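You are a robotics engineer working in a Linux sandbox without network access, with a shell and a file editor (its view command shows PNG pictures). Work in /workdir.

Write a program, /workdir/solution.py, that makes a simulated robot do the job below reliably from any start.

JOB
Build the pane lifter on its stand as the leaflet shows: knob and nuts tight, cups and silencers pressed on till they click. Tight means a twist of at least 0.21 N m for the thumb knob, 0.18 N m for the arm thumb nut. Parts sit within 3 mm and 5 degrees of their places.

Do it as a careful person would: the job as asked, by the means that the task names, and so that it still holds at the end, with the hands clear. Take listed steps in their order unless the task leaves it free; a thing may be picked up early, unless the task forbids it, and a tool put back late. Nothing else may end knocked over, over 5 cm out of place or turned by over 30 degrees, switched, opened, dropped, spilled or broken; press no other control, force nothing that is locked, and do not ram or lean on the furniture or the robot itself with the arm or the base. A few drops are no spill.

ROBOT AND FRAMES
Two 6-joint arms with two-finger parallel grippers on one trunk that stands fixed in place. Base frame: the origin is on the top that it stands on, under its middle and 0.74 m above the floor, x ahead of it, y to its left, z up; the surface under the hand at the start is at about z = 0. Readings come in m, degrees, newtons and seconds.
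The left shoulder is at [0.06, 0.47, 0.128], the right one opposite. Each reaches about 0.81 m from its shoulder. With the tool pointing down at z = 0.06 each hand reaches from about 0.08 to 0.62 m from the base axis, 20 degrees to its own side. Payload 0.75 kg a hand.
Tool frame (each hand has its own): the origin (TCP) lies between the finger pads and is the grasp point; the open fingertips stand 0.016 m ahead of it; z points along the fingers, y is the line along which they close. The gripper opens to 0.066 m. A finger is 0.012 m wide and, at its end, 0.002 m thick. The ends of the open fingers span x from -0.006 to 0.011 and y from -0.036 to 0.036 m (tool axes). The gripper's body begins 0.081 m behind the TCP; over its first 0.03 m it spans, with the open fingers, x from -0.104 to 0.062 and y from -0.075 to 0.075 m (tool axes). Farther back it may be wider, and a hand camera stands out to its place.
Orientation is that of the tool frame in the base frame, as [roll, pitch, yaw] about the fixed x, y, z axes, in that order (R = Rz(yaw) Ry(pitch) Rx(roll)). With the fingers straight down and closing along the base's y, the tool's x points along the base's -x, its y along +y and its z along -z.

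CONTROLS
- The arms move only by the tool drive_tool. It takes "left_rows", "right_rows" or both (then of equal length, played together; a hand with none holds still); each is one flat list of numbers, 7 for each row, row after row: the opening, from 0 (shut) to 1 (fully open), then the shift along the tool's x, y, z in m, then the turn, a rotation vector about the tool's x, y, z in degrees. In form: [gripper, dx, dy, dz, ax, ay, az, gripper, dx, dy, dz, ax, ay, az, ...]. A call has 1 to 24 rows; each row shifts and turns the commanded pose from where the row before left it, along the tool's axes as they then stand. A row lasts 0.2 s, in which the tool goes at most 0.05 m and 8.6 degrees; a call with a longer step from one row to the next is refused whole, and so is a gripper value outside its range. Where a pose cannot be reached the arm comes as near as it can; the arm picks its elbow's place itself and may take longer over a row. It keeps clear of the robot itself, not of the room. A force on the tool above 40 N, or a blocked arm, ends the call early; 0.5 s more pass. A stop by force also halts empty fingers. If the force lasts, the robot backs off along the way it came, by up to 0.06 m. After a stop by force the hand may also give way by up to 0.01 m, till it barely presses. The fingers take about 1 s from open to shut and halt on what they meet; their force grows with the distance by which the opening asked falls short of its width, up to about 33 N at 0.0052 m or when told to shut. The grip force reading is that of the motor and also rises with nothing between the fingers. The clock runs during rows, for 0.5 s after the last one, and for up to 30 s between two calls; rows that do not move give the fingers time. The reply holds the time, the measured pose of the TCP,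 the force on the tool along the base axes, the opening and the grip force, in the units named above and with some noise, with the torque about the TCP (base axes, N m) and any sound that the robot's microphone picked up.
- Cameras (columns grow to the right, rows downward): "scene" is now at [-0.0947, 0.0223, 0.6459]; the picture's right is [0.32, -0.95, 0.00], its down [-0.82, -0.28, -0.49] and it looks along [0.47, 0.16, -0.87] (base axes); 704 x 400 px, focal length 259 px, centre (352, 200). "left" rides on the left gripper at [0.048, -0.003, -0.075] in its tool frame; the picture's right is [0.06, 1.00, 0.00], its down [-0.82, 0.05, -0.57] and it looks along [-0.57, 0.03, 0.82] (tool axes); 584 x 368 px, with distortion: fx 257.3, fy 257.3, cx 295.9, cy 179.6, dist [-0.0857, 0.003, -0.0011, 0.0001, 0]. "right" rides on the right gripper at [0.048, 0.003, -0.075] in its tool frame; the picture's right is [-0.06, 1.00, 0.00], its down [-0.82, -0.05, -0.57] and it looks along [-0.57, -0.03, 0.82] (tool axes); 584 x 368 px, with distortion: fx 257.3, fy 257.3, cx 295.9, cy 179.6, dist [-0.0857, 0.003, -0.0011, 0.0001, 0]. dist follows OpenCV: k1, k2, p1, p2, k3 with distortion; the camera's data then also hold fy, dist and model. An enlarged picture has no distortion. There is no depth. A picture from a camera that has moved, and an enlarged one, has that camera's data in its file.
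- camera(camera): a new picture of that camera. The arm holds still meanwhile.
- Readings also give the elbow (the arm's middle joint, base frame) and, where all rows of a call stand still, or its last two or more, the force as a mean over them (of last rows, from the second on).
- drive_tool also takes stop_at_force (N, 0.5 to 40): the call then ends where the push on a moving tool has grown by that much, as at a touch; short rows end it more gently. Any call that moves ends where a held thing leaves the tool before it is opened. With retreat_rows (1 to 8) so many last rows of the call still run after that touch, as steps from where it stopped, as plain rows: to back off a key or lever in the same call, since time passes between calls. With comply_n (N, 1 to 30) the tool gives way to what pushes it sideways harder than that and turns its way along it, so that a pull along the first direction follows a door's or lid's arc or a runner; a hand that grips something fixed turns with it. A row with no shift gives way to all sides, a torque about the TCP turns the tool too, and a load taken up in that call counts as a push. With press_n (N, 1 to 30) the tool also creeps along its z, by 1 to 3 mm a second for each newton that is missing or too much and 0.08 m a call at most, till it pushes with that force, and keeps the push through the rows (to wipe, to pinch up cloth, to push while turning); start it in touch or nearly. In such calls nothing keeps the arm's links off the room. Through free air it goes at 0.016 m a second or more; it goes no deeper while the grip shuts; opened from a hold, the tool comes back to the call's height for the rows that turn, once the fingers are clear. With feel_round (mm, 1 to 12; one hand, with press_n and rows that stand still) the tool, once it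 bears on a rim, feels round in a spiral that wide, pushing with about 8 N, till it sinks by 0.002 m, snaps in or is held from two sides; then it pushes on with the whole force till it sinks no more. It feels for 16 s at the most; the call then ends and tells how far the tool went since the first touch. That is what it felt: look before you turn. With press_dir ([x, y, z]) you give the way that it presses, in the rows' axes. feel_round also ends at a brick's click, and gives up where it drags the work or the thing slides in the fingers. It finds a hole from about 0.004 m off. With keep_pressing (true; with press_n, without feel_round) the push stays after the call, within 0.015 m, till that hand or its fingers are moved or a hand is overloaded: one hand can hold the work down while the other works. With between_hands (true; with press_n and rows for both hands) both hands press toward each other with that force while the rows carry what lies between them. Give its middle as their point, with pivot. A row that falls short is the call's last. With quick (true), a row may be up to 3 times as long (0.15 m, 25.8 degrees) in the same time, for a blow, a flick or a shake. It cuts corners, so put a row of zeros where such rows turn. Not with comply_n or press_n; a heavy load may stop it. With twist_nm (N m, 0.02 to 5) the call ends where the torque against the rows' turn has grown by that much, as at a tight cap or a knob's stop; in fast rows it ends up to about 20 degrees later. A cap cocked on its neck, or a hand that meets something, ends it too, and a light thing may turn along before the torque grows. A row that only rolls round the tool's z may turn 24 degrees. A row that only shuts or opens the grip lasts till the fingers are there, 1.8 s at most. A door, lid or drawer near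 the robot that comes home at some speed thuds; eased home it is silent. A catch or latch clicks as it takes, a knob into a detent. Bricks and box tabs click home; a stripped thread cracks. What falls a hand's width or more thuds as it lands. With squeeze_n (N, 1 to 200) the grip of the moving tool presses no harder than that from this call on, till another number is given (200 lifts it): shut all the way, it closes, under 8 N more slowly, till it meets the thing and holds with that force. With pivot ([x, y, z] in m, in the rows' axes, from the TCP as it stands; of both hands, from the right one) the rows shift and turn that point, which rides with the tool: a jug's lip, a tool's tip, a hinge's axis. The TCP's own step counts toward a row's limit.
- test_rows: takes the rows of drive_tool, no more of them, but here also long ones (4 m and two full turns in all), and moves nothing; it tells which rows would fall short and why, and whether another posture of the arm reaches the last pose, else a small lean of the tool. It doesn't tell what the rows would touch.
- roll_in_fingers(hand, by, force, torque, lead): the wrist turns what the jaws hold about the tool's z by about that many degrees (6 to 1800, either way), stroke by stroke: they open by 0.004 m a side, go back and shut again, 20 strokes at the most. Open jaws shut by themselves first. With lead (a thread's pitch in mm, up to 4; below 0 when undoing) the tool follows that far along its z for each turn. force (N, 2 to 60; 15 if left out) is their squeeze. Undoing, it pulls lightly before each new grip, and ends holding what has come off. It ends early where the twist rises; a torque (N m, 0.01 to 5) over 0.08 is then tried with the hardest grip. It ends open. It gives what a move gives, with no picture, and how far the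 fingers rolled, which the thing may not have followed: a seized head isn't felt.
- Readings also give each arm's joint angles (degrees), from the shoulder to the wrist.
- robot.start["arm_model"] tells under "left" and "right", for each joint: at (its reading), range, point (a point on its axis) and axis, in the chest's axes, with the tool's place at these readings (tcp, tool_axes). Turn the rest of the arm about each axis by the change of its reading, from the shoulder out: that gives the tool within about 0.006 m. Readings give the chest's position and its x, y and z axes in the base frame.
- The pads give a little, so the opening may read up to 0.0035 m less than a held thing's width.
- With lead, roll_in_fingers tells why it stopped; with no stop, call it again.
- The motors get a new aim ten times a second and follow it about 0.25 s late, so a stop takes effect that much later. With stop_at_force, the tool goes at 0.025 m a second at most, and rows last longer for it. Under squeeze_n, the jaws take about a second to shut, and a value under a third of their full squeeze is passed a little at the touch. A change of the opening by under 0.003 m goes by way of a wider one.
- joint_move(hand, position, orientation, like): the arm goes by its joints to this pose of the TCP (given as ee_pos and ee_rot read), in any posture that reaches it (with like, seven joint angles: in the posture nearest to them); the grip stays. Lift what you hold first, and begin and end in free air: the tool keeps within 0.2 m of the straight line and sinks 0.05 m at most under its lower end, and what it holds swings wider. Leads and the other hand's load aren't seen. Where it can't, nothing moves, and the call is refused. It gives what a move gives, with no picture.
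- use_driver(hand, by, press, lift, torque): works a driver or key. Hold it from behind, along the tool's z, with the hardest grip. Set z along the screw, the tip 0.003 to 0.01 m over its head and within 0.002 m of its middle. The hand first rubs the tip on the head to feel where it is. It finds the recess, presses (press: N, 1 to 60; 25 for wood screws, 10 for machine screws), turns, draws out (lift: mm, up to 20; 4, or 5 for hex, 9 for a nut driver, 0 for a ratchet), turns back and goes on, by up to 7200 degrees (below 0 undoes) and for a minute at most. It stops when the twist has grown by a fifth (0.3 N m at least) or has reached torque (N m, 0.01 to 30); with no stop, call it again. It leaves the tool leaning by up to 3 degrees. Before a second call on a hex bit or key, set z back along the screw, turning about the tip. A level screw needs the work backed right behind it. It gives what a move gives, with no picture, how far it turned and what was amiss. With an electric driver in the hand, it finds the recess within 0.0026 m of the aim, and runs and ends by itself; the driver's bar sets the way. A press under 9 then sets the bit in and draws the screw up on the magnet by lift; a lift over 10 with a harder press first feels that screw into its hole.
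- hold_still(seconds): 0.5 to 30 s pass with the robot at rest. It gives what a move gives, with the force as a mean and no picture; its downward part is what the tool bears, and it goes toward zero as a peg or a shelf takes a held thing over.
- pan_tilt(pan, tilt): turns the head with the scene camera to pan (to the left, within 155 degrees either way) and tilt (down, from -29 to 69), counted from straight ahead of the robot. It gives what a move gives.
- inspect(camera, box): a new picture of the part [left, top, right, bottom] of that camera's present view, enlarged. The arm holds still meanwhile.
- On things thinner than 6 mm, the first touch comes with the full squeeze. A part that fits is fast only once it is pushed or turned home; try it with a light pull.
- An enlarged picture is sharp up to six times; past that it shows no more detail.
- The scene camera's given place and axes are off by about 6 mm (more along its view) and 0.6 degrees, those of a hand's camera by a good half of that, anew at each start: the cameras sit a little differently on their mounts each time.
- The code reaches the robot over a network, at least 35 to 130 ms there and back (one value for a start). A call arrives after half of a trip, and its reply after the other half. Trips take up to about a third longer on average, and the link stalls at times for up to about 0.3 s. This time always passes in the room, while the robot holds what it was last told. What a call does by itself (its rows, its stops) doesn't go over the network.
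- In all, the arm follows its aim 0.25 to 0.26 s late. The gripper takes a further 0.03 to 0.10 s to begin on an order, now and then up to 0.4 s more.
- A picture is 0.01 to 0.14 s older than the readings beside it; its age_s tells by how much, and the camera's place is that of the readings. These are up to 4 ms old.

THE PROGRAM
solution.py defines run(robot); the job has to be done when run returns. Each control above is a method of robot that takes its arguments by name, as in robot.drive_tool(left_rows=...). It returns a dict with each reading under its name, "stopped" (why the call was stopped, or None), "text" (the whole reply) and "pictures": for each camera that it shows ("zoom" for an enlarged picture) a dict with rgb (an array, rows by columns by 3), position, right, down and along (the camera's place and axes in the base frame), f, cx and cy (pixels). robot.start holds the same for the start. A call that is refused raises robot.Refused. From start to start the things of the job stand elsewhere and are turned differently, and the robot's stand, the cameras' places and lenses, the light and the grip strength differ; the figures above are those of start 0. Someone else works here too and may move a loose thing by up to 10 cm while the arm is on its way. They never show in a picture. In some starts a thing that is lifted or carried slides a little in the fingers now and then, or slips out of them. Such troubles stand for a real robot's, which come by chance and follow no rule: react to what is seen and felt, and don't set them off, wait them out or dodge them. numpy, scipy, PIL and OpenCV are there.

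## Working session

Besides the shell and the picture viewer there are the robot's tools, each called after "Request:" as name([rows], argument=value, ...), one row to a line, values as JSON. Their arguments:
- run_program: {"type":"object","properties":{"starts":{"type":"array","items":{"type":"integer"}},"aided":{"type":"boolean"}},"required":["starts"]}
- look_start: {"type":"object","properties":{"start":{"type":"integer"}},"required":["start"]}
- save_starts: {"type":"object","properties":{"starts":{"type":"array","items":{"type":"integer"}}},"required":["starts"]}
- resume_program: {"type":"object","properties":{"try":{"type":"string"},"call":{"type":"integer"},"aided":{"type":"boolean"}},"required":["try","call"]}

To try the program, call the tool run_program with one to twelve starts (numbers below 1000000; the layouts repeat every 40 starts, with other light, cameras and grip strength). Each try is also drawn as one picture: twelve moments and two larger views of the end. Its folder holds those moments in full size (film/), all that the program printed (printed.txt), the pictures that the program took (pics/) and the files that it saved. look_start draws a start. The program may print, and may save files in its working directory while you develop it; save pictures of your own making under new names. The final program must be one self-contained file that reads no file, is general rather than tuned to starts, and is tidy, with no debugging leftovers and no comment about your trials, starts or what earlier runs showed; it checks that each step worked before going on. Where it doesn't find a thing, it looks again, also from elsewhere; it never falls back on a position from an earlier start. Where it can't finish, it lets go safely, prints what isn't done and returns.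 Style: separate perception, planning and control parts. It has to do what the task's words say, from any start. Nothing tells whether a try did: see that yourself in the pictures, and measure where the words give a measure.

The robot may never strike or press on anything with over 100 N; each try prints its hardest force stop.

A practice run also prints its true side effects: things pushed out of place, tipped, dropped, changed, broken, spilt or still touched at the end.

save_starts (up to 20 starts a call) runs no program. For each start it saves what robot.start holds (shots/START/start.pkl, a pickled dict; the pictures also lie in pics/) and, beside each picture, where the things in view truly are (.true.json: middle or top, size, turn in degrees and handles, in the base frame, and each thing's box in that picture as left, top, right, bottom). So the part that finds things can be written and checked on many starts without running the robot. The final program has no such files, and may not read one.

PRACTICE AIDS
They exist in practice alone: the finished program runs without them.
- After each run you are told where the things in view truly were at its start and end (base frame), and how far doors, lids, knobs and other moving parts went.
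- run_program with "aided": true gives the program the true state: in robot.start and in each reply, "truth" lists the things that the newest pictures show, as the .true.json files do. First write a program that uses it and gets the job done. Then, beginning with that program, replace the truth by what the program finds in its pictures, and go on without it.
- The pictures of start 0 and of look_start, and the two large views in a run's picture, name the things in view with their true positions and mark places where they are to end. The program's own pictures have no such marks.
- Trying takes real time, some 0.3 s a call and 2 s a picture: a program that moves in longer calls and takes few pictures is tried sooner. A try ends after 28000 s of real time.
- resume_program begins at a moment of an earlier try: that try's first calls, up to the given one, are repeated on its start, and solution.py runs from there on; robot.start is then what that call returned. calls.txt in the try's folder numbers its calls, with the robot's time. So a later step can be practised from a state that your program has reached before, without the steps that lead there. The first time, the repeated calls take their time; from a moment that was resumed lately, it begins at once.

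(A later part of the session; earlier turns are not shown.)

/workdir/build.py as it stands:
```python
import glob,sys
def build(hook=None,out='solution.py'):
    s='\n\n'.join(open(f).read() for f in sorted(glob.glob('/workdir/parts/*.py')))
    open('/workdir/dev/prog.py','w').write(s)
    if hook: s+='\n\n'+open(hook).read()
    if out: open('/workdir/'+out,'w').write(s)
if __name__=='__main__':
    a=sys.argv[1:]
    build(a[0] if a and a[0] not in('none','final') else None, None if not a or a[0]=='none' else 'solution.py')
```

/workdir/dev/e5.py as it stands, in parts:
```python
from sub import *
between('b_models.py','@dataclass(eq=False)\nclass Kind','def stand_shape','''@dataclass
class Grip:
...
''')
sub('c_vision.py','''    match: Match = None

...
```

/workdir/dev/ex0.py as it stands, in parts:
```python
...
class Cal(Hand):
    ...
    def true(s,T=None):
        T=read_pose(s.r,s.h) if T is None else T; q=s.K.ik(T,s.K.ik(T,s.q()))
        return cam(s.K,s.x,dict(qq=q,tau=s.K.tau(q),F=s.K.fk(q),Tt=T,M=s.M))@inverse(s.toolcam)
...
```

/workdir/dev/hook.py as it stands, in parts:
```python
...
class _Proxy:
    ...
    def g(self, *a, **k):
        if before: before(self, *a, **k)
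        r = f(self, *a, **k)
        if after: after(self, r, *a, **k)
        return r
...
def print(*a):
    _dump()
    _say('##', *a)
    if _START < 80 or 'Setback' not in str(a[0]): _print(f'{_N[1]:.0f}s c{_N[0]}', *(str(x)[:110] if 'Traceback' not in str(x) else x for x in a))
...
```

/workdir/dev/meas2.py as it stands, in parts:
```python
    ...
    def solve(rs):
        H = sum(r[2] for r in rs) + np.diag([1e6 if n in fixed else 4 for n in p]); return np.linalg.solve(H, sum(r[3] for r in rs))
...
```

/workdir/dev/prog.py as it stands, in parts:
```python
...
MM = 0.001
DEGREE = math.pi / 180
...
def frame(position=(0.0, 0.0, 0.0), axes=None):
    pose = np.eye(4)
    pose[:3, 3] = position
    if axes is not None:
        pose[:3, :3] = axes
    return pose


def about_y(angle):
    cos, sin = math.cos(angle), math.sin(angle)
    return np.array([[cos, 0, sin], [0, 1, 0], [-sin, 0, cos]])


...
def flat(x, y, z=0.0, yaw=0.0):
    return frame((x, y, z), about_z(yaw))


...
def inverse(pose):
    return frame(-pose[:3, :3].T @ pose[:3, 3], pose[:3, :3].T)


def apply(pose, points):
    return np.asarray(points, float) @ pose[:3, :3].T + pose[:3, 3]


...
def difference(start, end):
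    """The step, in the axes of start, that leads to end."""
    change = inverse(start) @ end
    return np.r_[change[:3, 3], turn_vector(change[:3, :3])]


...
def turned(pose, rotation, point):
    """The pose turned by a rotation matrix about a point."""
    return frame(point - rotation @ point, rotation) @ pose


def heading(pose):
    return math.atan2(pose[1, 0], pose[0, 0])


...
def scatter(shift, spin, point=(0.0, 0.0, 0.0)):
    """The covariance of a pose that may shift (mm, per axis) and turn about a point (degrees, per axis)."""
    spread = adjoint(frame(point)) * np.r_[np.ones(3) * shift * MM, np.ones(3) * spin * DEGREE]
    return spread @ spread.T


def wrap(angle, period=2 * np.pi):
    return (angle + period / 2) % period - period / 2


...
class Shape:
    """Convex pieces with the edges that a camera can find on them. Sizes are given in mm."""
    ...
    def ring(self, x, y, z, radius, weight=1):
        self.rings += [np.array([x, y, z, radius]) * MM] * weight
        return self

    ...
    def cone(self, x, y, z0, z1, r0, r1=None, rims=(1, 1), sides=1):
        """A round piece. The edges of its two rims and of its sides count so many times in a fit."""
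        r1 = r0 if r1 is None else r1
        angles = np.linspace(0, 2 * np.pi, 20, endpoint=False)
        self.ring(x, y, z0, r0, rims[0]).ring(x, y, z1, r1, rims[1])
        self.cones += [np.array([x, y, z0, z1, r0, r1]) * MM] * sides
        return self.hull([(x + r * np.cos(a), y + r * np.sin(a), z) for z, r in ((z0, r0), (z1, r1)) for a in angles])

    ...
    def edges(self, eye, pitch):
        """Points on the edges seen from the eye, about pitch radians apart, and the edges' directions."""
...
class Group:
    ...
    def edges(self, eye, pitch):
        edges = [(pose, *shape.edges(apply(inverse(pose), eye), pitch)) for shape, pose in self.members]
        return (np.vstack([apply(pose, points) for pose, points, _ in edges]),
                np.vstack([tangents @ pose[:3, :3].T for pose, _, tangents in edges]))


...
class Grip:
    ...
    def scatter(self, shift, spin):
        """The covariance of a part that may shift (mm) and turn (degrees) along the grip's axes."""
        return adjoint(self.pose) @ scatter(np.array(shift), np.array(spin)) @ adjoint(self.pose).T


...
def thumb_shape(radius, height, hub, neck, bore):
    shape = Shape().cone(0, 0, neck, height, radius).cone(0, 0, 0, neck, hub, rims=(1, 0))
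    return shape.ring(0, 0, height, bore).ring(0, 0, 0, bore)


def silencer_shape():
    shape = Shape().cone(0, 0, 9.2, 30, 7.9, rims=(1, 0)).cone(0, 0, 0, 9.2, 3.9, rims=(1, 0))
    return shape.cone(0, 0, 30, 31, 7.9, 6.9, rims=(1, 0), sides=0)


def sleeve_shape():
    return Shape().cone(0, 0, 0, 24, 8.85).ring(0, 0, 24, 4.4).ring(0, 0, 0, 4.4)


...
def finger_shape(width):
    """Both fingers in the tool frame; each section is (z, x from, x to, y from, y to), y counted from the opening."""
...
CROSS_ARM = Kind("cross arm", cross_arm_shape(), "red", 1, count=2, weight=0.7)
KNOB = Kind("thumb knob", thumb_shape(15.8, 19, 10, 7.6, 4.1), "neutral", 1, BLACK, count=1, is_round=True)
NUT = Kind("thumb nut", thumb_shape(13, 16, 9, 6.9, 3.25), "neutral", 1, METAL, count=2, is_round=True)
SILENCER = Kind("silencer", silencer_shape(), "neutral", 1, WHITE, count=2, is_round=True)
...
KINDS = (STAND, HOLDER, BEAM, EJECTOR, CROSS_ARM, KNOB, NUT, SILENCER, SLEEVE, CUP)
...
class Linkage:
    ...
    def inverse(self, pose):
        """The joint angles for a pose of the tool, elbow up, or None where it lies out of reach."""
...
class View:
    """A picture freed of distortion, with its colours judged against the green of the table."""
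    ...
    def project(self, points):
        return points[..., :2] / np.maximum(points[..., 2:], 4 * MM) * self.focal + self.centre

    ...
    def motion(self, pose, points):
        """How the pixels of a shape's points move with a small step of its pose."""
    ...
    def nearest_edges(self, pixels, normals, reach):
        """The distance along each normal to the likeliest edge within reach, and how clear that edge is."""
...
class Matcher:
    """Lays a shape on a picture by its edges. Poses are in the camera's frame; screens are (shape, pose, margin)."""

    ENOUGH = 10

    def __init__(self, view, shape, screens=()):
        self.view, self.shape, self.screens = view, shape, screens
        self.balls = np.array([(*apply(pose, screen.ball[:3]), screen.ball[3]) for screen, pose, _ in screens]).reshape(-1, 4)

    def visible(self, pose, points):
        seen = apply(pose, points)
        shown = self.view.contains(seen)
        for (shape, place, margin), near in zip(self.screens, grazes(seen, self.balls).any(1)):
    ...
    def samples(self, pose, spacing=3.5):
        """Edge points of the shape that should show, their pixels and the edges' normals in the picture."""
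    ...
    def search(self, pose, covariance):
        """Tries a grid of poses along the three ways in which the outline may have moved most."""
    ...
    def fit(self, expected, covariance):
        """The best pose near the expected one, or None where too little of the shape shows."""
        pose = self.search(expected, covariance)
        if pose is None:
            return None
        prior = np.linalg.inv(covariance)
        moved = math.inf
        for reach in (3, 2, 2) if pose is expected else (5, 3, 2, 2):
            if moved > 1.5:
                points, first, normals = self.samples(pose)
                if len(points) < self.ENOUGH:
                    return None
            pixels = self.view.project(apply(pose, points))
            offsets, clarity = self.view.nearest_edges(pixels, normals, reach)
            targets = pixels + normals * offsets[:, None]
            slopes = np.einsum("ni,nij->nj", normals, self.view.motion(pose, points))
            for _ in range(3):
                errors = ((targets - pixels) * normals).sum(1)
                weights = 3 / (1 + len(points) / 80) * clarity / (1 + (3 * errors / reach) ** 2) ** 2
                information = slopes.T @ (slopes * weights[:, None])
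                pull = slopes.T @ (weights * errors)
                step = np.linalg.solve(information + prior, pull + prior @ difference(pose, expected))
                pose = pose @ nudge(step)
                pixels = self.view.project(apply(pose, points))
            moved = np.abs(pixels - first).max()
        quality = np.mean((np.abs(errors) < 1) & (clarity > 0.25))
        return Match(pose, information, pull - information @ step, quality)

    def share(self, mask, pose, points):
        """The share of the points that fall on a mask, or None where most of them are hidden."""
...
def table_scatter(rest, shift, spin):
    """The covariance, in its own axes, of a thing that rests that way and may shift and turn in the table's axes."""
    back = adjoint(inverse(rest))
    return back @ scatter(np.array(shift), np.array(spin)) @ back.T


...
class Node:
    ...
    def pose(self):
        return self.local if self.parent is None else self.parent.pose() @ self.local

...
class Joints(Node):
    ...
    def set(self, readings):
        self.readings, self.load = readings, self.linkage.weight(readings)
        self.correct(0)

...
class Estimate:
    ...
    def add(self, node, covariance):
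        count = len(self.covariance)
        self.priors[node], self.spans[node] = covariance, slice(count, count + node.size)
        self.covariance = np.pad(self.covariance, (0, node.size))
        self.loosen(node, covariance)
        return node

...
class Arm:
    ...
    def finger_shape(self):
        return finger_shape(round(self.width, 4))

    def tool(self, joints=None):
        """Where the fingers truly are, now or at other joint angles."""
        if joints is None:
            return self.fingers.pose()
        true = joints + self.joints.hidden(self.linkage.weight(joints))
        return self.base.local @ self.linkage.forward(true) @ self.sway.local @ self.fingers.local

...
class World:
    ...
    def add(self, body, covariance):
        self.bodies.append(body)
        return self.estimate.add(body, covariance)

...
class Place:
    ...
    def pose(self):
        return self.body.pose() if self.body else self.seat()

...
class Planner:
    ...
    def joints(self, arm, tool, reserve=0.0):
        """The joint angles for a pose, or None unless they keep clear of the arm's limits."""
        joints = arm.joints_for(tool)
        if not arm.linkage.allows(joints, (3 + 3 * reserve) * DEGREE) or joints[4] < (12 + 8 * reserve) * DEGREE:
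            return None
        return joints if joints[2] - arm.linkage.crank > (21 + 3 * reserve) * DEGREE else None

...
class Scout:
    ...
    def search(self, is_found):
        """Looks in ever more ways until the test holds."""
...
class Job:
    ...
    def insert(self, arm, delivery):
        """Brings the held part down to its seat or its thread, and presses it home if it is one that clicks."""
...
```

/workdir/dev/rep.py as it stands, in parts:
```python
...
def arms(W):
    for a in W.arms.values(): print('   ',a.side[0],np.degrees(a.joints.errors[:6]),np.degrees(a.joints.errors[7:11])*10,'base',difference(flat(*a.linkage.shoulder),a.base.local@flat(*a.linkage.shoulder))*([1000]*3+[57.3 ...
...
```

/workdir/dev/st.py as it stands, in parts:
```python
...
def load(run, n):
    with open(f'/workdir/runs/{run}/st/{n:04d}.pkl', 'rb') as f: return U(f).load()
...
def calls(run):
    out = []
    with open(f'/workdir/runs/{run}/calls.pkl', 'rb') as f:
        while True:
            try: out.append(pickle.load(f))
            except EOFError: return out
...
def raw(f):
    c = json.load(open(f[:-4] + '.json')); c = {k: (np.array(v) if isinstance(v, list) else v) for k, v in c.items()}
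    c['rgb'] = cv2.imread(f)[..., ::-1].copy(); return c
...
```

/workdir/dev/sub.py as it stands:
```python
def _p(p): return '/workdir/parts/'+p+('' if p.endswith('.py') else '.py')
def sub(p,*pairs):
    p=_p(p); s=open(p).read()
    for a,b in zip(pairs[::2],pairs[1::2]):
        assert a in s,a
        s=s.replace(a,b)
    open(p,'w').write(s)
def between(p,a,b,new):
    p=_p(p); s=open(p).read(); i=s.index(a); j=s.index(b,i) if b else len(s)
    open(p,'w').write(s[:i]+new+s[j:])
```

View /tmp/m.png

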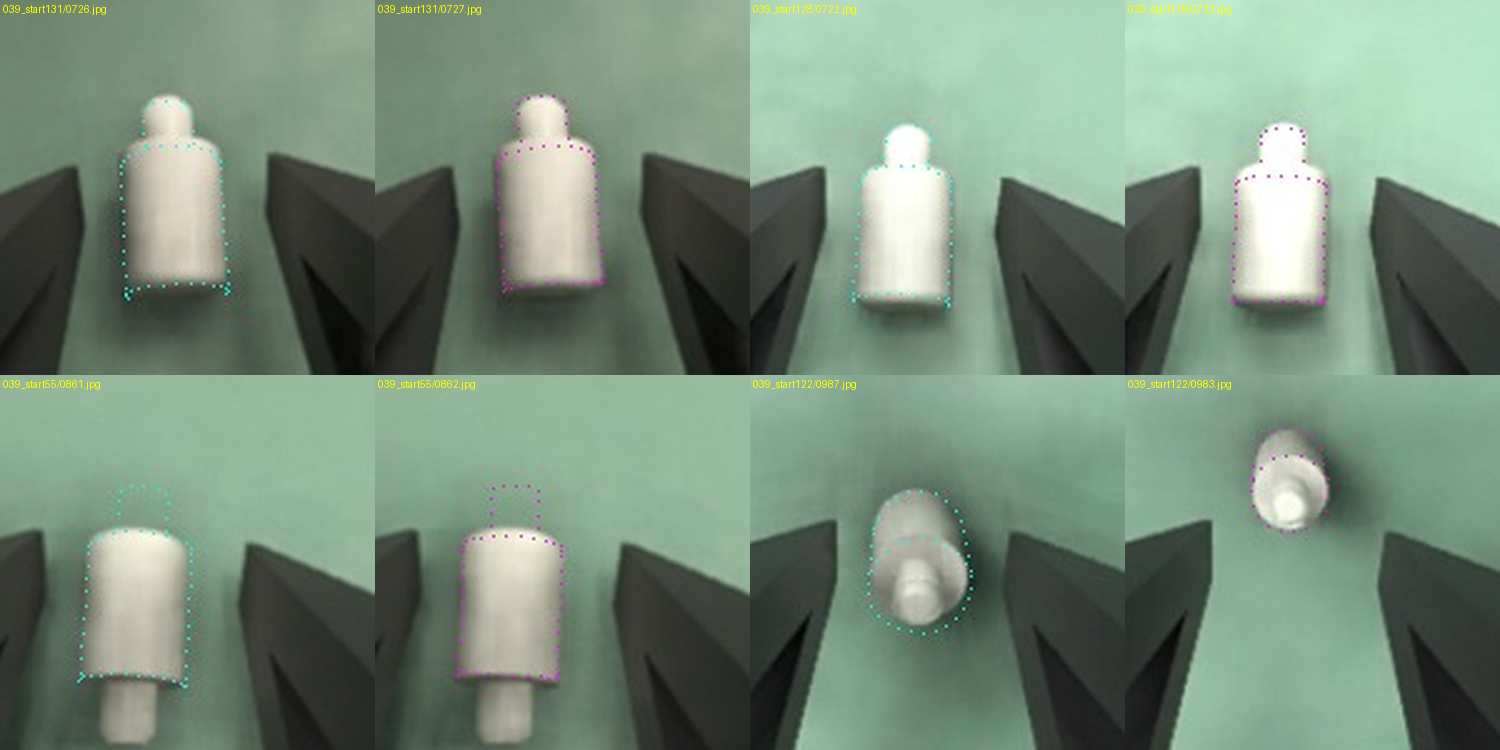

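```bash
cd /workdir/dev; cat meas.py; sed -n '/^class Estimate/,/^class World/p' ../parts/d_world.py; sed -n '/^def in_fingers/,/^def cheapest/p' ../parts/e_plan.py
```

```text
"""re-measures shape parameters from saved pictures"""
from st import *
def stand(p):
    shape = Shape().box(-p['hx'], p['hx'], -p['hy'], p['hy'], 0, p['h'])
    shape.outline([(-p['l0'], -p['ly'], p['h']), (-p['l1'], -p['ly'], p['h']), (-p['l1'], p['ly'], p['h']), (-p['l0'], p['ly'], p['h'])])
    shape.cone(0, 0, p['h'], p['z1'], 20, rims=(0, 0), sides=0).cone(0, 0, p['z1'], p['z2'], p['r'])
    shape.cone(0, 0, p['z2'], p['z3'], p['rs'], rims=(0, 0))
    for side in (-1, 1):
        shape.cone(0, p['peg'] * side, p['z2'], 64, p['rp'], rims=(0, 0))
        for end in (-1, 1): shape.ring(p['sx'] * end, p['sy'] * side, p['sz'], p['sr']).ring(p['sx'] * end, p['sy'] * side, p['sz'], p['sr2'])
    return shape
def beam(p):
    shape = Shape().box(-p['hx'], p['hx'], -p['hy'], p['hy'], 0, p['h']).ring(0, 0, p['h'], p['r0'])
    for end in (-1, 1):
        shape.ring(p['peg'] * end, 0, p['h'], p['r1']).cone(p['stud'] * end, 0, p['h'], p['top'], p['rs'], rims=(0, 4), sides=3)
        for near, far in ((p['a'], p['b']), (p['c'], p['hx'])): shape.box(near * end, far * end, -p['hy'], p['hy'], p['h'], p['rib'], foot=False)
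    return shape
def ejector(p):
    shape = Shape().box(-p['hx'], p['hx'], -p['hy'], p['hy'], 0, p['h']).ring(0, 0, p['h'], p['r0'])
    for end in (-1, 1): shape.ring(p['peg'] * end, 0, p['h'], p['r1']).ring(p['port'] * end, 0, p['h'], p['r2'])
    return shape
def arm(p):
    shape = Shape().box(-p['hx'], p['hx'], -p['hy'], p['hy'], 0, p['h']).ring(0, 0, p['h'], p['r0'], weight=3)
    for end in (-1, 1): shape.cone(p['post'] * end, 0, p['h'], p['z1'], p['r1'], sides=0).cone(p['post'] * end, 0, p['z1'], p['top'], p['r2'], rims=(0, 1))
    return shape
def thumb(p): return thumb_shape(p['r'], p['h'], p['hub'], p['neck'], p['bore'])
def sleeve(p): return Shape().cone(0, 0, 0, p['h'], p['r']).ring(0, 0, p['h'], p['bore']).ring(0, 0, 0, p['bore'])
def silencer(p):
    shape = Shape().cone(0, 0, p['z1'], p['z2'], p['r'], rims=(1, 0)).cone(0, 0, 0, p['z1'], p['r0'], rims=(1, 0))
    return shape.cone(0, 0, p['z2'], p['h'], p['r'], p['rt'], rims=(1, 0), sides=0)
def cup(p):
    shape = Shape().cone(0, 0, 19.5, 29.5, 10.4, p['r'], rims=(0, 0)).cone(0, 0, 29.5, p['h'], p['r'], rims=(0, 1), sides=0)
    shape.cone(0, 0, p['zb'], 19.5, p['rb'], 10.4, rims=(1, 0)).cone(0, 0, 12, p['zb'], 10.4, p['rb'], rims=(0, 0))
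    return shape.cone(0, 0, 0, 12, p['r0'], rims=(1, 0)).ring(0, 0, 0, 4.2)
M = {'stand': (stand, dict(hx=59.8, hy=74.8, h=6.9, l0=54, l1=39.3, ly=40.6, z1=34, z2=49.4, r=34, z3=95.5, rs=3.6, peg=22, rp=2.4, sx=47.4, sy=62.5, sz=8.3, sr=4.8, sr2=2), ('hx', 'hy')),
     'main beam': (beam, dict(hx=117.8, hy=16, h=11.7, r0=4.45, peg=22, r1=2.9, stud=97.8, top=36, rs=2.7, a=78, b=84.5, c=111.4, rib=15.3), ('hx',)),
     'ejector': (ejector, dict(hx=52.9, hy=15.9, h=22, r0=4.4, peg=22.1, r1=2.95, port=41.2, r2=4.17), ('hx',)),
     'cross arm': (arm, dict(hx=72.9, hy=12, h=11.5, r0=3.3, post=60, z1=14.8, r1=8.9, top=50, r2=3.85), ('hx',)),
     'thumb knob': (thumb, dict(r=15.8, h=19, hub=10, neck=7.6, bore=4.1), ('h',)), 'thumb nut': (thumb, dict(r=13, h=16, hub=9, neck=6.9, bore=3.25), ('h',)),
     'sleeve': (sleeve, dict(h=24, r=8.85, bore=4.4), ('h',)), 'silencer': (silencer, dict(z1=9.2, z2=30, r=7.9, r0=3.9, h=31, rt=6.9), ('h',)),
     'suction cup': (cup, dict(r=19.8, h=31, zb=14.6, rb=14.2, r0=9.9), ('h',))}
over = json.load(open('/tmp/over.json')) if os.path.exists('/tmp/over.json') else {}
for k, o in over.items(): M[k][1].update(o)
SH = {k: (f(p), [f({**p, n: p[n] + 0.02}) for n in p]) for k, (f, p, _) in M.items()}
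def one(v, name, pose, screens, cov):
    shape, others = SH[name]; mt = Matcher(v, shape, screens); m = mt.fit(pose, cov)
    if not m or m.quality < 0.7: return
    pts, px, nr = mt.samples(m.pose)
    if len(pts) < 25: return
    off, cl = v.nearest_edges(px, nr, 2); w = 3 / (1 + len(pts) / 80) * cl / (1 + (1.2 * off) ** 2) ** 2
    Jp = np.einsum('ni,nij->nj', nr, v.motion(m.pose, pts)); cols = []
    for o in others:
        q = o.edges(inverse(m.pose)[:3, 3], 3.5 / v.focal)[0]; d, i = cKDTree(q).query(pts)
        cols.append(np.where(d < 0.06 * MM, ((v.project(apply(m.pose, q[i])) - px) * nr).sum(1), 0) / 0.02)
    J = np.c_[np.array(cols).T, Jp]; H = J.T @ (J * w[:, None]); g = J.T @ (w * off); k = len(cols)
    A = H[:k, k:] @ np.linalg.inv(H[k:, k:] + np.linalg.inv(cov))
    return H[:k, :k] - A @ H[k:, :k], g[:k] - A @ g[k:]
out = []
for run in sys.argv[2:]:
    V = views(run) if int(run.split('start')[1]) < 80 else None
    if V is None:
        fs = sorted(glob.glob(f'/workdir/runs/{run}/pics/*.png'), key=lambda f: int(os.path.basename(f).split('_')[0]))[3:]
        V = dict(zip([c[0] for c in calls(run) if c[1] in ('camera', 'inspect')], fs))
    dumps = np.array([int(f[-8:-4]) for f in glob.glob(f'/workdir/runs/{run}/st/*.pkl')]); cache = {}
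    for n, f in V.items():
        if 'left' not in f and 'right' not in f: continue
        later = dumps[dumps >= n]; d = later.min() if len(later) else dumps.max()
        if d not in cache: cache = {d: load(run, d)}
        W = cache[d].world; a = W.arms['left' if 'left' in f else 'right']; v = View(raw(f)); j = a.linkage.inverse(v.given_pose @ inverse(a.mount))
        if j is None: continue
        a.sway.local = np.eye(4); a.joints.set(j); C = inverse(a.camera.pose())
        for b in W.in_sight(v, a, a.camera):
            if b.state == 'held' or b.kind.name not in M or np.linalg.norm((C @ b.pose())[:3, 3]) > 0.3: continue
            r = one(v, b.kind.name, C @ b.pose(), W.screens(a, [b] + W.things(state='held')), scatter(2.5, 0.5))
            if r: out.append((b.kind.name, run, *r))
pickle.dump(out, open(f'/tmp/meas{sys.argv[1]}.pkl', 'wb'))
class Estimate:
    """An extended Kalman filter over the unknowns of all nodes."""

    MODEL_ERROR = scatter(0.15, 0.15)

    def __init__(self):
        self.priors, self.spans, self.covariance = {}, {}, np.zeros((0, 0))

    def add(self, node, covariance):
        count = len(self.covariance)
        self.priors[node], self.spans[node] = covariance, slice(count, count + node.size)
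        self.covariance = np.pad(self.covariance, (0, node.size))
        self.loosen(node, covariance)
        return node

    def remove(self, node):
        span, start = self.spans.pop(node), 0
        del self.priors[node]
        self.covariance = np.delete(np.delete(self.covariance, span, 0), span, 1)
        for other in self.spans:
            self.spans[other], start = slice(start, start + other.size), start + other.size

    def loosen(self, node, covariance, keep=1.0):
        span = self.spans[node]
        self.covariance[span] *= keep
        self.covariance[:, span] *= keep
        self.covariance[span, span] += node.spread(covariance)

    def restart(self):
        """Keeps the present values, but with the first uncertainty."""
        for node, covariance in self.priors.items():
            self.loosen(node, covariance, keep=0.0)

    def expect(self, body, camera):
        """The body's pose as the camera should see it, its covariance, and its slopes by the unknowns."""
        slopes = np.zeros((6, len(self.covariance)))
        for node, sign in ((body, 1), (camera, -1)):
            while node is not None:
                slopes[:, self.spans[node]] += sign * node.twists()
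                node = node.parent
        slopes = adjoint(inverse(body.pose())) @ slopes
        return inverse(camera.pose()) @ body.pose(), slopes @ self.covariance @ slopes.T + self.MODEL_ERROR, slopes

    def update(self, body, camera, match):
        expected, covariance, slopes = self.expect(body, camera)
        prior = np.linalg.inv(covariance)
        after = np.linalg.inv(prior + match.information)
        gain = self.covariance @ slopes.T @ prior
        step = gain @ after @ (match.pull + match.information @ difference(expected, match.pose))
        goal = expected @ nudge(slopes @ step)
        for _ in range(2):
            for node, span in self.spans.items():
                node.correct(step[span])
            step = gain @ difference(inverse(camera.pose()) @ body.pose(), goal)
        self.covariance -= gain @ (covariance - after) @ gain.T
        self.covariance = (self.covariance + self.covariance.T) / 2


class Arm:
    """What is known of one arm. Joint angles are always those that the robot reads."""

    SWAY = scatter(0.35, 0.12)      # what the model of the joints leaves unexplained in any one posture

    def __init__(self, side, start, estimate):
        self.side, self.estimate = side, estimate
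        self.linkage = Linkage(start["arm_model"][side], np.array(start["chest position"]))
        tool = self.read_pose(start)
        self.mount = inverse(tool) @ camera_pose(start["pictures"][side])
        self.width = start[side + "_gripper_width"]
        self.held = None
        self.pictured = self.linkage.inverse(tool)
        errors = np.diag(np.radians([1.2, 1.2, 1, 3.3, 2.2, 2.8, 0, 0.1, 0.1, 0.15, 0.3, 0]) ** 2)
        self.base = estimate.add(Node(None, np.eye(4)), scatter(4, 0.3, self.linkage.shoulder))
        self.joints = estimate.add(Joints(self.base, self.linkage, self.pictured), errors)
        self.sway = estimate.add(Node(self.joints, np.eye(4)), self.SWAY)
        self.camera = estimate.add(Node(self.sway, self.mount), scatter(3, 0.4))
        self.fingers = estimate.add(Node(self.sway, np.eye(4)), scatter(0.8, 0.2))

    def read_pose(self, reply):
        axes = Rotation.from_euler("xyz", reply[self.side + "_ee_rot"], degrees=True).as_matrix()
        return frame(reply[self.side + "_ee_pos"], axes)

    def take(self, reply):
        joints = self.linkage.from_readings(reply[self.side + "_joint angles"])
        self.joints.set(self.linkage.refined(joints, self.read_pose(reply)))
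        self.width = reply[self.side + "_gripper_width"]

    def aim(self, given_pose):
        """Makes ready for a picture of the hand's camera."""
        joints = self.linkage.inverse(given_pose @ inverse(self.mount))
        if joints is not None and np.abs(joints - self.joints.readings).max() < 90 * DEGREE:
            self.joints.set(joints)
        keep = 0.95 * math.exp(-np.linalg.norm(self.joints.readings - self.pictured) / 0.6)
        self.estimate.loosen(self.sway, (1 - keep ** 2) * self.SWAY, keep)
        self.sway.local = nudge(keep * difference(np.eye(4), self.sway.local))
        self.pictured = self.joints.readings

    @property
    def readings(self):
        return self.joints.readings

    def finger_shape(self):
        return finger_shape(round(self.width, 4))

    def tool(self, joints=None):
        """Where the fingers truly are, now or at other joint angles."""
        if joints is None:
            return self.fingers.pose()
        true = joints + self.joints.hidden(self.linkage.weight(joints))
        return self.base.local @ self.linkage.forward(true) @ self.sway.local @ self.fingers.local

    def joints_for(self, tool):
        """The joint angles that put the fingers at a pose, or None."""
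        true = self.linkage.inverse(inverse(self.base.local) @ tool @ inverse(self.sway.local @ self.fingers.local))
        return None if true is None else true - self.joints.hidden(self.linkage.weight(true))


class World:
def in_fingers(grip, pose):
    """A part's pose in the tool frame once the fingers have centred and squared it."""
    pose = pose @ grip.pose
    axes = about_y(math.atan2(pose[0, 2], pose[2, 2])) @ about_z(math.pi * (pose[1, 1] < 0))
    return frame(pose[:3, 3] * (1, 0, 1), axes) @ inverse(grip.pose)


def gripping(kind, grip, pose, yaw, lean):
    """The tool's pose at a part, with the fingertips clear of what the part lies on."""
    axes = downward(yaw, lean)
    tool = frame(apply(pose, grip.point) - axes @ (grip.pad, 0, FINGERTIP - grip.bite), axes)
    tips = apply(tool, [(-4 * MM, 0, FINGERTIP), (11 * MM, 0, FINGERTIP)])
    return shifted(tool, UP * max(apply(pose, kind.shape.corners)[:, 2].min() + 2.5 * MM - tips[:, 2].min(), 0))


def cheapest(candidates, price):
```

```bash
cd /workdir/dev; python3 - <<'E'
import json,glob
d=json.load(open(sorted(glob.glob('/workdir/shots/3/**/*scene*.true.json',recursive=True))[0]))
seen=set()
for t in (d if isinstance(d,list) else d.get('things',d)):
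    if t['name'] not in seen: seen.add(t['name']); print(t['name'], t.get('size'), t.get('centre'))
E
cat > ds.py <<'E'
"""collects close-ups of loose and held round parts: /tmp/ds.pkl"""
from st import *
KN = {k.name: k for k in KINDS}
def allviews(run):
    fs = sorted(glob.glob(f'/workdir/runs/{run}/pics/*.png'), key=lambda f: int(os.path.basename(f).split('_')[0]))[3:]
    ns = [c[0] for c in calls(run) if c[1] in ('camera', 'inspect')]
    return dict(zip(ns, fs))
if __name__ == '__main__':
  out = []
  for run in sys.argv[2:]:
    try: V = allviews(run); C = {c[0]: c[3] for c in calls(run)}
    except Exception as e: continue
    dumps = np.array([int(f[-8:-4]) for f in glob.glob(f'/workdir/runs/{run}/st/*.pkl')]); cache = {}
    if not len(dumps): continue
    pick = None; stage = None
    for line in open(f'/workdir/runs/{run}/log.txt'):
        w = line.split()
        if len(w) < 3 or not w[1][1:].isdigit(): continue
        n = int(w[1][1:])
        m = re.search(r'PICK (.*) (upright|lying|inverted|edge) (left|right) \[(.*?)\] lean (\d+)', line)
        if m: pick = (m[1], m[2], m[3], np.array(m[4].split(), float) * MM, int(m[5])); stage = 'loose'; nheld = 0; continue
        if '##' in line: pick = None
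        if pick is None or not KN[pick[0]].is_round or ' look ' not in line or w[3] == 's' or n not in V: continue
        h = re.search(r'held \[(.*?)\] (\S+) rx(\S+) w(\S+)', line)
        if h:
            nheld += 1
            if nheld > 1: pick = None; continue
        elif nheld: continue
        later = dumps[dumps >= n]; d = later.min() if len(later) else dumps.max()
        try:
            if d not in cache: cache = {d: load(run, d)}
        except Exception as e: break
        W = cache[d].world; a = W.arms[pick[2]]; v = View(raw(V[n])); j = a.linkage.inverse(v.given_pose @ inverse(a.mount))
        if j is None: continue
        a.sway.local = np.eye(4); a.joints.set(j)
        k = max(x for x in C if x < n and pick[2] + '_gripper_width' in C[x])
        out.append(dict(run=run, n=n, file=V[n], kind=pick[0], rest=pick[1], middle=pick[3], lean=pick[4], camera=a.camera.pose(), tool=a.tool(), width=C[k][pick[2] + '_gripper_width'],
                        held=h and (np.array(h[1].split(), float) * MM, float(h[2]), float(h[3])), line=line))
  pickle.dump(out, open(f'/tmp/ds{sys.argv[1]}.pkl', 'wb')); print(len(out))
E
cd /workdir; python3 build.py none; cd dev; R=$(cd ../runs; ls -d 03[6-9]_start*); A=$(echo "$R" | awk 'NR%2'); B=$(echo "$R" | awk 'NR%2==0'); export OMP_NUM_THREADS=1; python3 ds.py a $A & python3 ds.py b $B; wait
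```

```text
main beam [0.236, 0.032, 0.036] [0.155, 0.277, 0.018]
vacuum ejector [0.106, 0.032, 0.022] [0.294, 0.439, 0.011]
cross arm [0.024, 0.146, 0.05] [0.542, 0.257, 0.025]
buffer sleeve [0.018, 0.017, 0.024] [0.375, -0.041, 0.012]
thumb knob [0.032, 0.03, 0.019] [0.398, -0.179, 0.01]
arm thumb nut [0.026, 0.025, 0.016] [0.512, -0.021, 0.008]
exhaust silencer [0.016, 0.016, 0.031] [0.263, -0.055, 0.016]
bellows suction cup [0.04, 0.04, 0.031] [0.413, 0.202, 0.016]
384
456
```

```bash
cd /workdir/dev; cat > fitsh.py <<'E'
"""fits shape parameters to close-ups of loose parts with the table as the known plane"""
from st import *
from collections import Counter
KN = {k.name: k for k in KINDS}
D = pickle.load(open('/tmp/dsa.pkl', 'rb')) + pickle.load(open('/tmp/dsb.pkl', 'rb'))
def sil(p): return Shape().cone(0, 0, p['z1'], p['h'], p['r'], rims=(0, 0)).ring(0, 0, p['z1'], p['r1']).ring(0, 0, p['h'], p['rt']).cone(0, 0, 0, p['z1'], p['r0'], rims=(0, 0)).ring(0, 0, p['zs'], p['r0'] + .05)
def thumb(p): return Shape().cone(0, 0, p['neck'], p['h'], p['r']).cone(0, 0, 0, p['neck'], p['hub'], rims=(1, 0)).ring(0, 0, p['h'], p['bore']).ring(0, 0, 0, p['bore0'])
def sleeve(p): return Shape().cone(0, 0, 0, p['h'], p['r']).ring(0, 0, p['h'], p['bore']).ring(0, 0, 0, p['bore'])
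def sil2(p): return Shape().cone(0, 0, p['z1'], p['h'], p['r']).cone(0, 0, p['zs'], p['z1'], p['r0'], rims=(1, 0))
M = {'silencer': (sil2, dict(z1=9.2, h=30.5, r=7.6, r0=3.8, zs=0.2)), 'thumb nut': (thumb, dict(r=12.8, h=16, hub=8.3, neck=6.9, bore=3.25, bore0=3.25)),
     'thumb knob': (thumb, dict(r=15.8, h=19, hub=10, neck=7.6, bore=4.1, bore0=4.1)), 'sleeve': (sleeve, dict(h=24, r=8.85, bore=4.4))}
def locate(s, shape):
    kind = KN[s['kind']]; v = s['view']; C = inverse(s['camera']); scr = [(finger_shape(round(s['width'], 4)), C @ s['tool'], 0.8 * MM)]
    mt = Matcher(v, shape, scr); rest = kind.rests[s['rest']]; cov = table_scatter(rest, (3, 3, 0.4), (0.5, 0.5, 6))
    if 'pose' in s: poses = [s['pose']]
    else: poses = [flat(*s['middle'][:2], 0, y) @ rest for y in (np.arange(24) * 15 * DEGREE if abs(rest[2, 2]) < .99 else [0])]
    ms = [(mt.fit(C @ p, cov), p) for p in poses]; ms = [x for x in ms if x[0]]
    if not ms: return None
    m, p = max(ms, key=lambda x: x[0].quality)
    q = s['camera'] @ m.pose; a = q @ inverse(rest)
    s['pose'] = flat(*a[:2, 3], 0, heading(a)) @ rest
    return mt, m, cov
if __name__ == '__main__':
  name = sys.argv[1]; f, p = M[name]
  S = [s for s in D if s['kind'] == name and not s['held']]; print(Counter(s['rest'] for s in S))
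  S = [s for r in KN[name].rests for s in [s for s in S if s['rest'] == r][:50]]
  for s in S: s['view'] = View(raw(s['file']))
  def report(shape):
    Q = {}
    for s in S:
        r = locate(s, shape)
        if r: Q.setdefault((s['rest'], 'near' if np.linalg.norm(r[1].pose[:3, 3]) < 0.135 else 'far'), []).append(r[1].quality)
    print({k: '%.2f/%.2f' % (np.median(q), np.quantile(q, .15)) for k, q in sorted(Q.items())})
  report(KN[name].shape)
  for it in range(4):
    shape = f(p); others = [f({**p, n: p[n] + 0.02}) for n in p]; HH = np.eye(len(p)) * 30; gg = np.zeros(len(p))
    for s in S:
        r = locate(s, shape)
        if not r or r[1].quality < 0.5: continue
        mt, m, cov = r; v = s['view']; pts, px, nr = mt.samples(m.pose)
        if len(pts) < 25: continue
        off, cl = v.nearest_edges(px, nr, 3); w = 3 / (1 + len(pts) / 80) * cl / (1 + (0.8 * off) ** 2) ** 2
        Jp = np.einsum('ni,nij->nj', nr, v.motion(m.pose, pts)); cols = []
        for o in others:
            q = o.edges(inverse(m.pose)[:3, 3], 3.5 / v.focal)[0]; d, i = cKDTree(q).query(pts)
            cols.append(np.where(d < 0.06 * MM, ((v.project(apply(m.pose, q[i])) - px) * nr).sum(1), 0) / 0.02)
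        J = np.c_[np.array(cols).T, Jp]; H = J.T @ (J * w[:, None]); g = J.T @ (w * off); k = len(cols); P = np.linalg.inv(cov)
        g[k:] += P @ difference(m.pose, inverse(s['camera']) @ s['pose'])
        A = H[:k, k:] @ np.linalg.inv(H[k:, k:] + P); HH += H[:k, :k] - A @ H[k:, :k]; gg += g[:k] - A @ g[k:]
    st = np.linalg.solve(HH, gg); p = {n: p[n] + d for n, d in zip(p, st)}
    print({n: round(x, 2) for n, x in p.items()}, np.round(np.sqrt(np.diag(np.linalg.inv(HH))), 2).tolist())
  report(f(p))
E
export OMP_NUM_THREADS=1; (python3 fitsh.py silencer; python3 fitsh.py sleeve) > /tmp/o1 2>&1 & (python3 fitsh.py 'thumb nut'; python3 fitsh.py 'thumb knob') > /tmp/o2 2>&1; wait; sed 's/np.float64//g' /tmp/o1 /tmp/o2
```

```text
Counter({'lying': 93, 'upright': 86, 'inverted': 1})
{('inverted', 'near'): '0.02/0.02', ('lying', 'far'): '0.78/0.76', ('lying', 'near'): '0.63/0.56', ('upright', 'far'): '0.92/0.80', ('upright', 'near'): '0.92/0.86'}
{'z1': (9.28), 'h': (30.75), 'r': (7.69), 'r0': (3.76), 'zs': (0.49)} [0.09, 0.09, 0.01, 0.02, 0.09]
{'z1': (9.26), 'h': (30.85), 'r': (7.73), 'r0': (3.72), 'zs': (0.64)} [0.09, 0.08, 0.01, 0.02, 0.09]
{'z1': (9.19), 'h': (30.89), 'r': (7.74), 'r0': (3.71), 'zs': (0.69)} [0.09, 0.09, 0.01, 0.02, 0.09]
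{'z1': (9.13), 'h': (30.9), 'r': (7.74), 'r0': (3.7), 'zs': (0.69)} [0.09, 0.09, 0.01, 0.02, 0.09]
{('inverted', 'near'): '0.04/0.04', ('lying', 'far'): '0.81/0.76', ('lying', 'near'): '0.68/0.58', ('upright', 'far'): '0.92/0.77', ('upright', 'near'): '0.92/0.90'}
Counter({'upright': 79, 'lying': 10})
{('lying', 'far'): '0.89/0.82', ('lying', 'near'): '0.89/0.86', ('upright', 'far'): '0.97/0.93', ('upright', 'near'): '0.96/0.91'}
{'h': (23.56), 'r': (8.94), 'bore': (4.52)} [0.07, 0.01, 0.01]
{'h': (23.36), 'r': (8.97), 'bore': (4.56)} [0.07, 0.01, 0.01]
{'h': (23.26), 'r': (8.98), 'bore': (4.57)} [0.07, 0.01, 0.01]
{'h': (23.22), 'r': (8.98), 'bore': (4.57)} [0.07, 0.01, 0.01]
{('lying', 'far'): '0.86/0.80', ('lying', 'near'): '0.92/0.85', ('upright', 'far'): '0.97/0.93', ('upright', 'near'): '0.97/0.93'}
Counter({'upright': 123, 'inverted': 15, 'edge': 5})
{('edge', 'near'): '0.81/0.80', ('inverted', 'far'): '0.73/0.71', ('inverted', 'near'): '0.55/0.49', ('upright', 'far'): '0.81/0.74', ('upright', 'near'): '0.68/0.57'}
{'r': (12.79), 'h': (16.0), 'hub': (8.27), 'neck': (6.91), 'bore': (3.32), 'bore0': (3.48)} [0.01, 0.08, 0.03, 0.08, 0.02, 0.04]
{'r': (12.78), 'h': (15.97), 'hub': (8.26), 'neck': (6.89), 'bore': (3.33), 'bore0': (3.56)} [0.01, 0.08, 0.03, 0.08, 0.02, 0.03]
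{'r': (12.77), 'h': (16.01), 'hub': (8.24), 'neck': (6.89), 'bore': (3.34), 'bore0': (3.58)} [0.01, 0.08, 0.03, 0.08, 0.02, 0.03]
{'r': (12.76), 'h': (15.98), 'hub': (8.24), 'neck': (6.85), 'bore': (3.35), 'bore0': (3.59)} [0.01, 0.08, 0.03, 0.08, 0.02, 0.03]
{('edge', 'near'): '0.82/0.79', ('inverted', 'far'): '0.87/0.80', ('inverted', 'near'): '0.81/0.74', ('upright', 'far'): '0.72/0.66', ('upright', 'near'): '0.67/0.62'}
Counter({'upright': 63, 'inverted': 5, 'edge': 4})
{('edge', 'far'): '0.75/0.74', ('edge', 'near'): '0.75/0.75', ('inverted', 'far'): '0.71/0.21', ('inverted', 'near'): '0.63/0.60', ('upright', 'far'): '0.84/0.73', ('upright', 'near'): '0.85/0.77'}
{'r': (15.85), 'h': (18.73), 'hub': (9.88), 'neck': (7.51), 'bore': (4.27), 'bore0': (4.36)} [0.02, 0.08, 0.07, 0.09, 0.02, 0.09]
{'r': (15.89), 'h': (18.46), 'hub': (9.72), 'neck': (7.35), 'bore': (4.34), 'bore0': (4.53)} [0.02, 0.08, 0.07, 0.09, 0.02, 0.08]
{'r': (15.93), 'h': (18.29), 'hub': (9.56), 'neck': (7.25), 'bore': (4.36), 'bore0': (4.58)} [0.01, 0.07, 0.06, 0.08, 0.02, 0.07]
{'r': (15.96), 'h': (18.19), 'hub': (9.45), 'neck': (7.21), 'bore': (4.38), 'bore0': (4.63)} [0.01, 0.06, 0.06, 0.07, 0.02, 0.06]
{('edge', 'far'): '0.82/0.81', ('edge', 'near'): '0.81/0.78', ('inverted', 'far'): '0.77/0.23', ('inverted', 'near'): '0.85/0.80', ('upright', 'far'): '0.87/0.78', ('upright', 'near'): '0.87/0.82'}
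```

```bash
cd /workdir; python3 - <<'E'
import sys; sys.path.insert(0,'dev')
from sub import *
between('b_models','def silencer_shape','def sleeve_shape','''def silencer_shape():
    return Shape().cone(0, 0, 9.2, 30.8, 7.7).cone(0, 0, 0.4, 9.2, 3.75, rims=(1, 0))


''')
sub('b_models','thumb_shape(15.8, 19, 10, 7.6, 4.1)','thumb_shape(15.9, 18.7, 9.6, 7.4, 4.3)','thumb_shape(13, 16, 9, 6.9, 3.25)','thumb_shape(12.85, 16, 8.3, 6.9, 3.4)',
 'cone(0, 0, 0, 24, 8.85).ring(0, 0, 24, 4.4).ring(0, 0, 0, 4.4)','cone(0, 0, 0, 23.8, 8.9).ring(0, 0, 23.8, 4.5).ring(0, 0, 0, 4.5)', '0.4, 9.2, 3.75', '0, 9.2, 3.75')
sub('c_vision','''        moved = math.inf
        for reach in (3, 2, 2) if pose is expected else (5, 3, 2, 2):
            if moved > 1.5:
                points, first, normals = self.samples(pose)
                if len(points) < self.ENOUGH:
                    return None
            pixels = self.view.project(apply(pose, points))
''','''        moved = math.inf
        for reach in (3, 2, 2) if pose is expected else (5, 3, 2, 2):
            if moved > 1.5:
                points, first, normals = self.samples(pose)
                if len(points) < self.ENOUGH:
                    return None
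                slack = max(self.ROUNDING * self.view.focal / np.median(apply(pose, points)[:, 2]), 1)
            reach *= slack
            pixels = self.view.project(apply(pose, points))
''','weights = 3 / (1 + len(points) / 80) * clarity','weights = 3 / (1 + len(points) / 80) / slack ** 2 * clarity','np.abs(errors) < 1)','np.abs(errors) < slack)',
'''    ENOUGH = 10
''','''    ENOUGH = 10                      # the fewest edge points for a fit
    ROUNDING = 0.55 * MM             # how far a rounded edge may show from where the shape has it
''')
E
python3 build.py none; cd dev; cat > heldev.py <<'E'
from st import *
KN = {k.name: k for k in KINDS}
D = pickle.load(open('/tmp/dsa.pkl', 'rb')) + pickle.load(open('/tmp/dsb.pkl', 'rb'))
def nominal(s):
    kind = KN[s['kind']]; grip = kind.grip(s['rest']); p, a, rx = s['held']
    axes = about_y(math.radians(a) + math.pi); return grip, frame(p - axes @ grip.point, axes)
def setup(s):
    v = View(raw(s['file'])); T = inverse(s['camera']) @ s['tool']
    return v, T, Matcher(v, KN[s['kind']].shape, [(finger_shape(round(s['width'], 4)), T, 0.8 * MM)])
def dev(grip, a, b):
    d = (apply(b, grip.point) - apply(a, grip.point)) / MM
    return np.array([d[0], d[2], np.degrees(wrap(math.atan2(b[0, 2], b[2, 2]) - math.atan2(a[0, 2], a[2, 2])))])
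def track(mt, T, grip, local, kind):
    return mt.fit(T @ local, grip.scatter((1.7, 0.4, 1.7), (0.85, 1.4, 0.45)) + scatter(.15, .15))
def cands(mt, T, grip, local):
    point = apply(local, grip.point); cov = grip.scatter((4, 0.3, 3), (0.8, 4, 0.4))
    poses = [T @ turned(local, about_y(swing * DEGREE), point) for swing in range(-36, 37, 9)]
    for kept in (5, 2, 1):
        ms = sorted(filter(None, (mt.fit(p, cov) for p in poses)), key=lambda one: -one.quality); poses = [m.pose for m in ms[:kept]]
    return ms[0] if ms else None
if __name__ == '__main__':
  for name in sys.argv[1:]:
    R = {}
    for s in D:
        if s['kind'] != name or not s['held']: continue
        grip, local = nominal(s); v, T, mt = setup(s); kind = KN[name]
        m = track(mt, T, grip, local, kind); c = cands(mt, T, grip, local)
        if m is None or c is None: print('none', s['run'], s['n']); continue
        sh = mt.share(v.colours[kind.colour], m.pose, kind.core)
        R.setdefault(round(s['held'][1] / 45) * 45, []).append((m.quality, sh if sh is not None else 1, c.quality - m.quality, *dev(grip, local, inverse(T) @ m.pose), *dev(grip, local, inverse(T) @ c.pose)))
    for k, r in sorted(R.items()):
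        r = np.array(r); q = lambda i, *ps: '/'.join('%.2f' % np.quantile(r[:, i], p) for p in ps)
        print(name, k, len(r), 'q', q(0, 0, .1, .5), 'share', q(1, 0, .1, .5), 'gain', q(2, .5, .9, 1), 'track', r[:, 3:6].mean(0), r[:, 3:6].std(0), 'refind', r[:, 6:].mean(0), r[:, 6:].std(0))
E
export OMP_NUM_THREADS=1; python3 heldev.py silencer sleeve 'thumb knob' > /tmp/o1 2>&1 & python3 heldev.py 'thumb nut' 'suction cup' > /tmp/o2 2>&1; wait; cat /tmp/o1 /tmp/o2
```

```text
silencer -135 3 q 0.59/0.65/0.86 share 1.00/1.00/1.00 gain 0.03/0.05/0.06 track [ 0.2 -0.8  0. ] [0.8 0.8 0.1] refind [ 0.5 -1.9 -2.8] [1.1 1.6 1.7]
silencer -90 4 q 0.83/0.84/0.90 share 0.71/0.72/0.83 gain 0.03/0.04/0.04 track [-0.1 -0.1  1.8] [0.3 0.3 0.9] refind [-0.1  0.1  3.4] [0.4 0.6 1.1]
silencer -45 5 q 0.46/0.67/1.00 share 0.83/0.85/0.95 gain 0.00/0.10/0.15 track [ 0.  -0.7  0.3] [0.7 0.6 0.2] refind [-2.6 -1.   4.3] [6.8 1.8 6.2]
silencer 0 26 q 0.70/0.74/0.83 share 0.37/0.40/0.76 gain 0.02/0.10/0.14 track [ 0.3 -0.1 -0.1] [0.3 0.4 0.5] refind [-0.9  1.  -2.2] [1.7 2.5 9. ]
silencer 45 17 q 0.54/0.62/0.74 share 0.17/0.17/0.41 gain 0.06/0.12/0.18 track [0.8 0.3 0.3] [1.  1.4 1.1] refind [ 1.6 -0.9  0.3] [1.6 3.8 7.1]
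silencer 90 3 q 0.80/0.80/0.82 share 1.00/1.00/1.00 gain 0.02/0.09/0.11 track [-0.3  1.   1. ] [0.1 0.2 0.1] refind [-0.3  0.7  6.7] [0.4 0.4 7. ]
sleeve -90 1 q 0.97/0.97/0.97 share 1.00/1.00/1.00 gain -0.00/-0.00/-0.00 track [ 0.3 -0.1 -0.1] [0. 0. 0.] refind [ 0.3 -0.1 -0.1] [0. 0. 0.]
sleeve -45 10 q 0.96/0.99/1.00 share 0.94/0.94/0.95 gain 0.00/0.01/0.04 track [-0.1  0.2 -0. ] [0.  0.1 0.1] refind [-0.2  0.5  0.2] [0.4 1.4 4.8]
sleeve 0 26 q 0.88/0.91/0.97 share 0.94/0.97/1.00 gain 0.00/0.02/0.07 track [-0.2  0.2  0.2] [0.1 0.1 0.2] refind [-0.6  0.3 -1.3] [1.  0.5 5. ]
thumb knob 0 20 q 0.58/0.84/0.91 share 0.96/1.00/1.00 gain 0.01/0.07/0.34 track [-0.2 -0.   0.1] [0.1 0.2 0.3] refind [-0.2 -0.  -0.9] [0.2 0.2 7.1]
thumb knob 45 2 q 0.87/0.87/0.88 share 1.00/1.00/1.00 gain 0.01/0.02/0.02 track [-0.8  0.7 -0.2] [0.4 0.7 0.2] refind [-1.   1.2 -0.4] [0.6 1.  0.4]
thumb nut 0 43 q 0.49/0.81/0.96 share 0.89/0.91/1.00 gain 0.00/0.09/0.20 track [ 0.3 -0.5  0.1] [0.4 0.5 0.7] refind [ 0.1 -0.5  0.8] [1.5 2.7 7.1]
thumb nut 135 3 q 0.69/0.70/0.70 share 0.09/0.10/0.15 gain 0.09/0.10/0.10 track [ 0.5 -0.2  0.4] [1.5 1.3 0.3] refind [-1.7  3.9  0.2] [0.6 0.2 6.7]
suction cup -90 2 q 0.68/0.70/0.75 share 1.00/1.00/1.00 gain 0.03/0.04/0.04 track [-0.1 -0.2  0.7] [0.  0.2 0.4] refind [-1.6  0.6  6.2] [1.4 0.6 5.3]
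suction cup -45 13 q 0.91/0.93/0.95 share 1.00/1.00/1.00 gain 0.02/0.03/0.05 track [ 0.  -0.   0.1] [0.  0.1 0.1] refind [ 0.3 -0.2 -2.3] [0.5 0.4 7.5]
suction cup 0 32 q 0.81/0.86/0.94 share 1.00/1.00/1.00 gain 0.01/0.05/0.12 track [ 0. -0. -0.] [0.1 0.2 0.4] refind [ 0.3  0.3 -6.4] [ 0.8  0.5 12.8]
suction cup 45 5 q 0.85/0.85/0.90 share 1.00/1.00/1.00 gain 0.01/0.01/0.01 track [-0.   0.1 -0.2] [0.  0.  0.1] refind [-0.   0.1 -0.4] [0.1 0.1 0.2]
suction cup 135 3 q 0.92/0.92/0.92 share 0.81/0.84/0.98 gain 0.03/0.05/0.05 track [-0.  0. -0.] [0.1 0.1 0.1] refind [-0.3  0.7 -0.8] [0.3 0.7 0.9]
```

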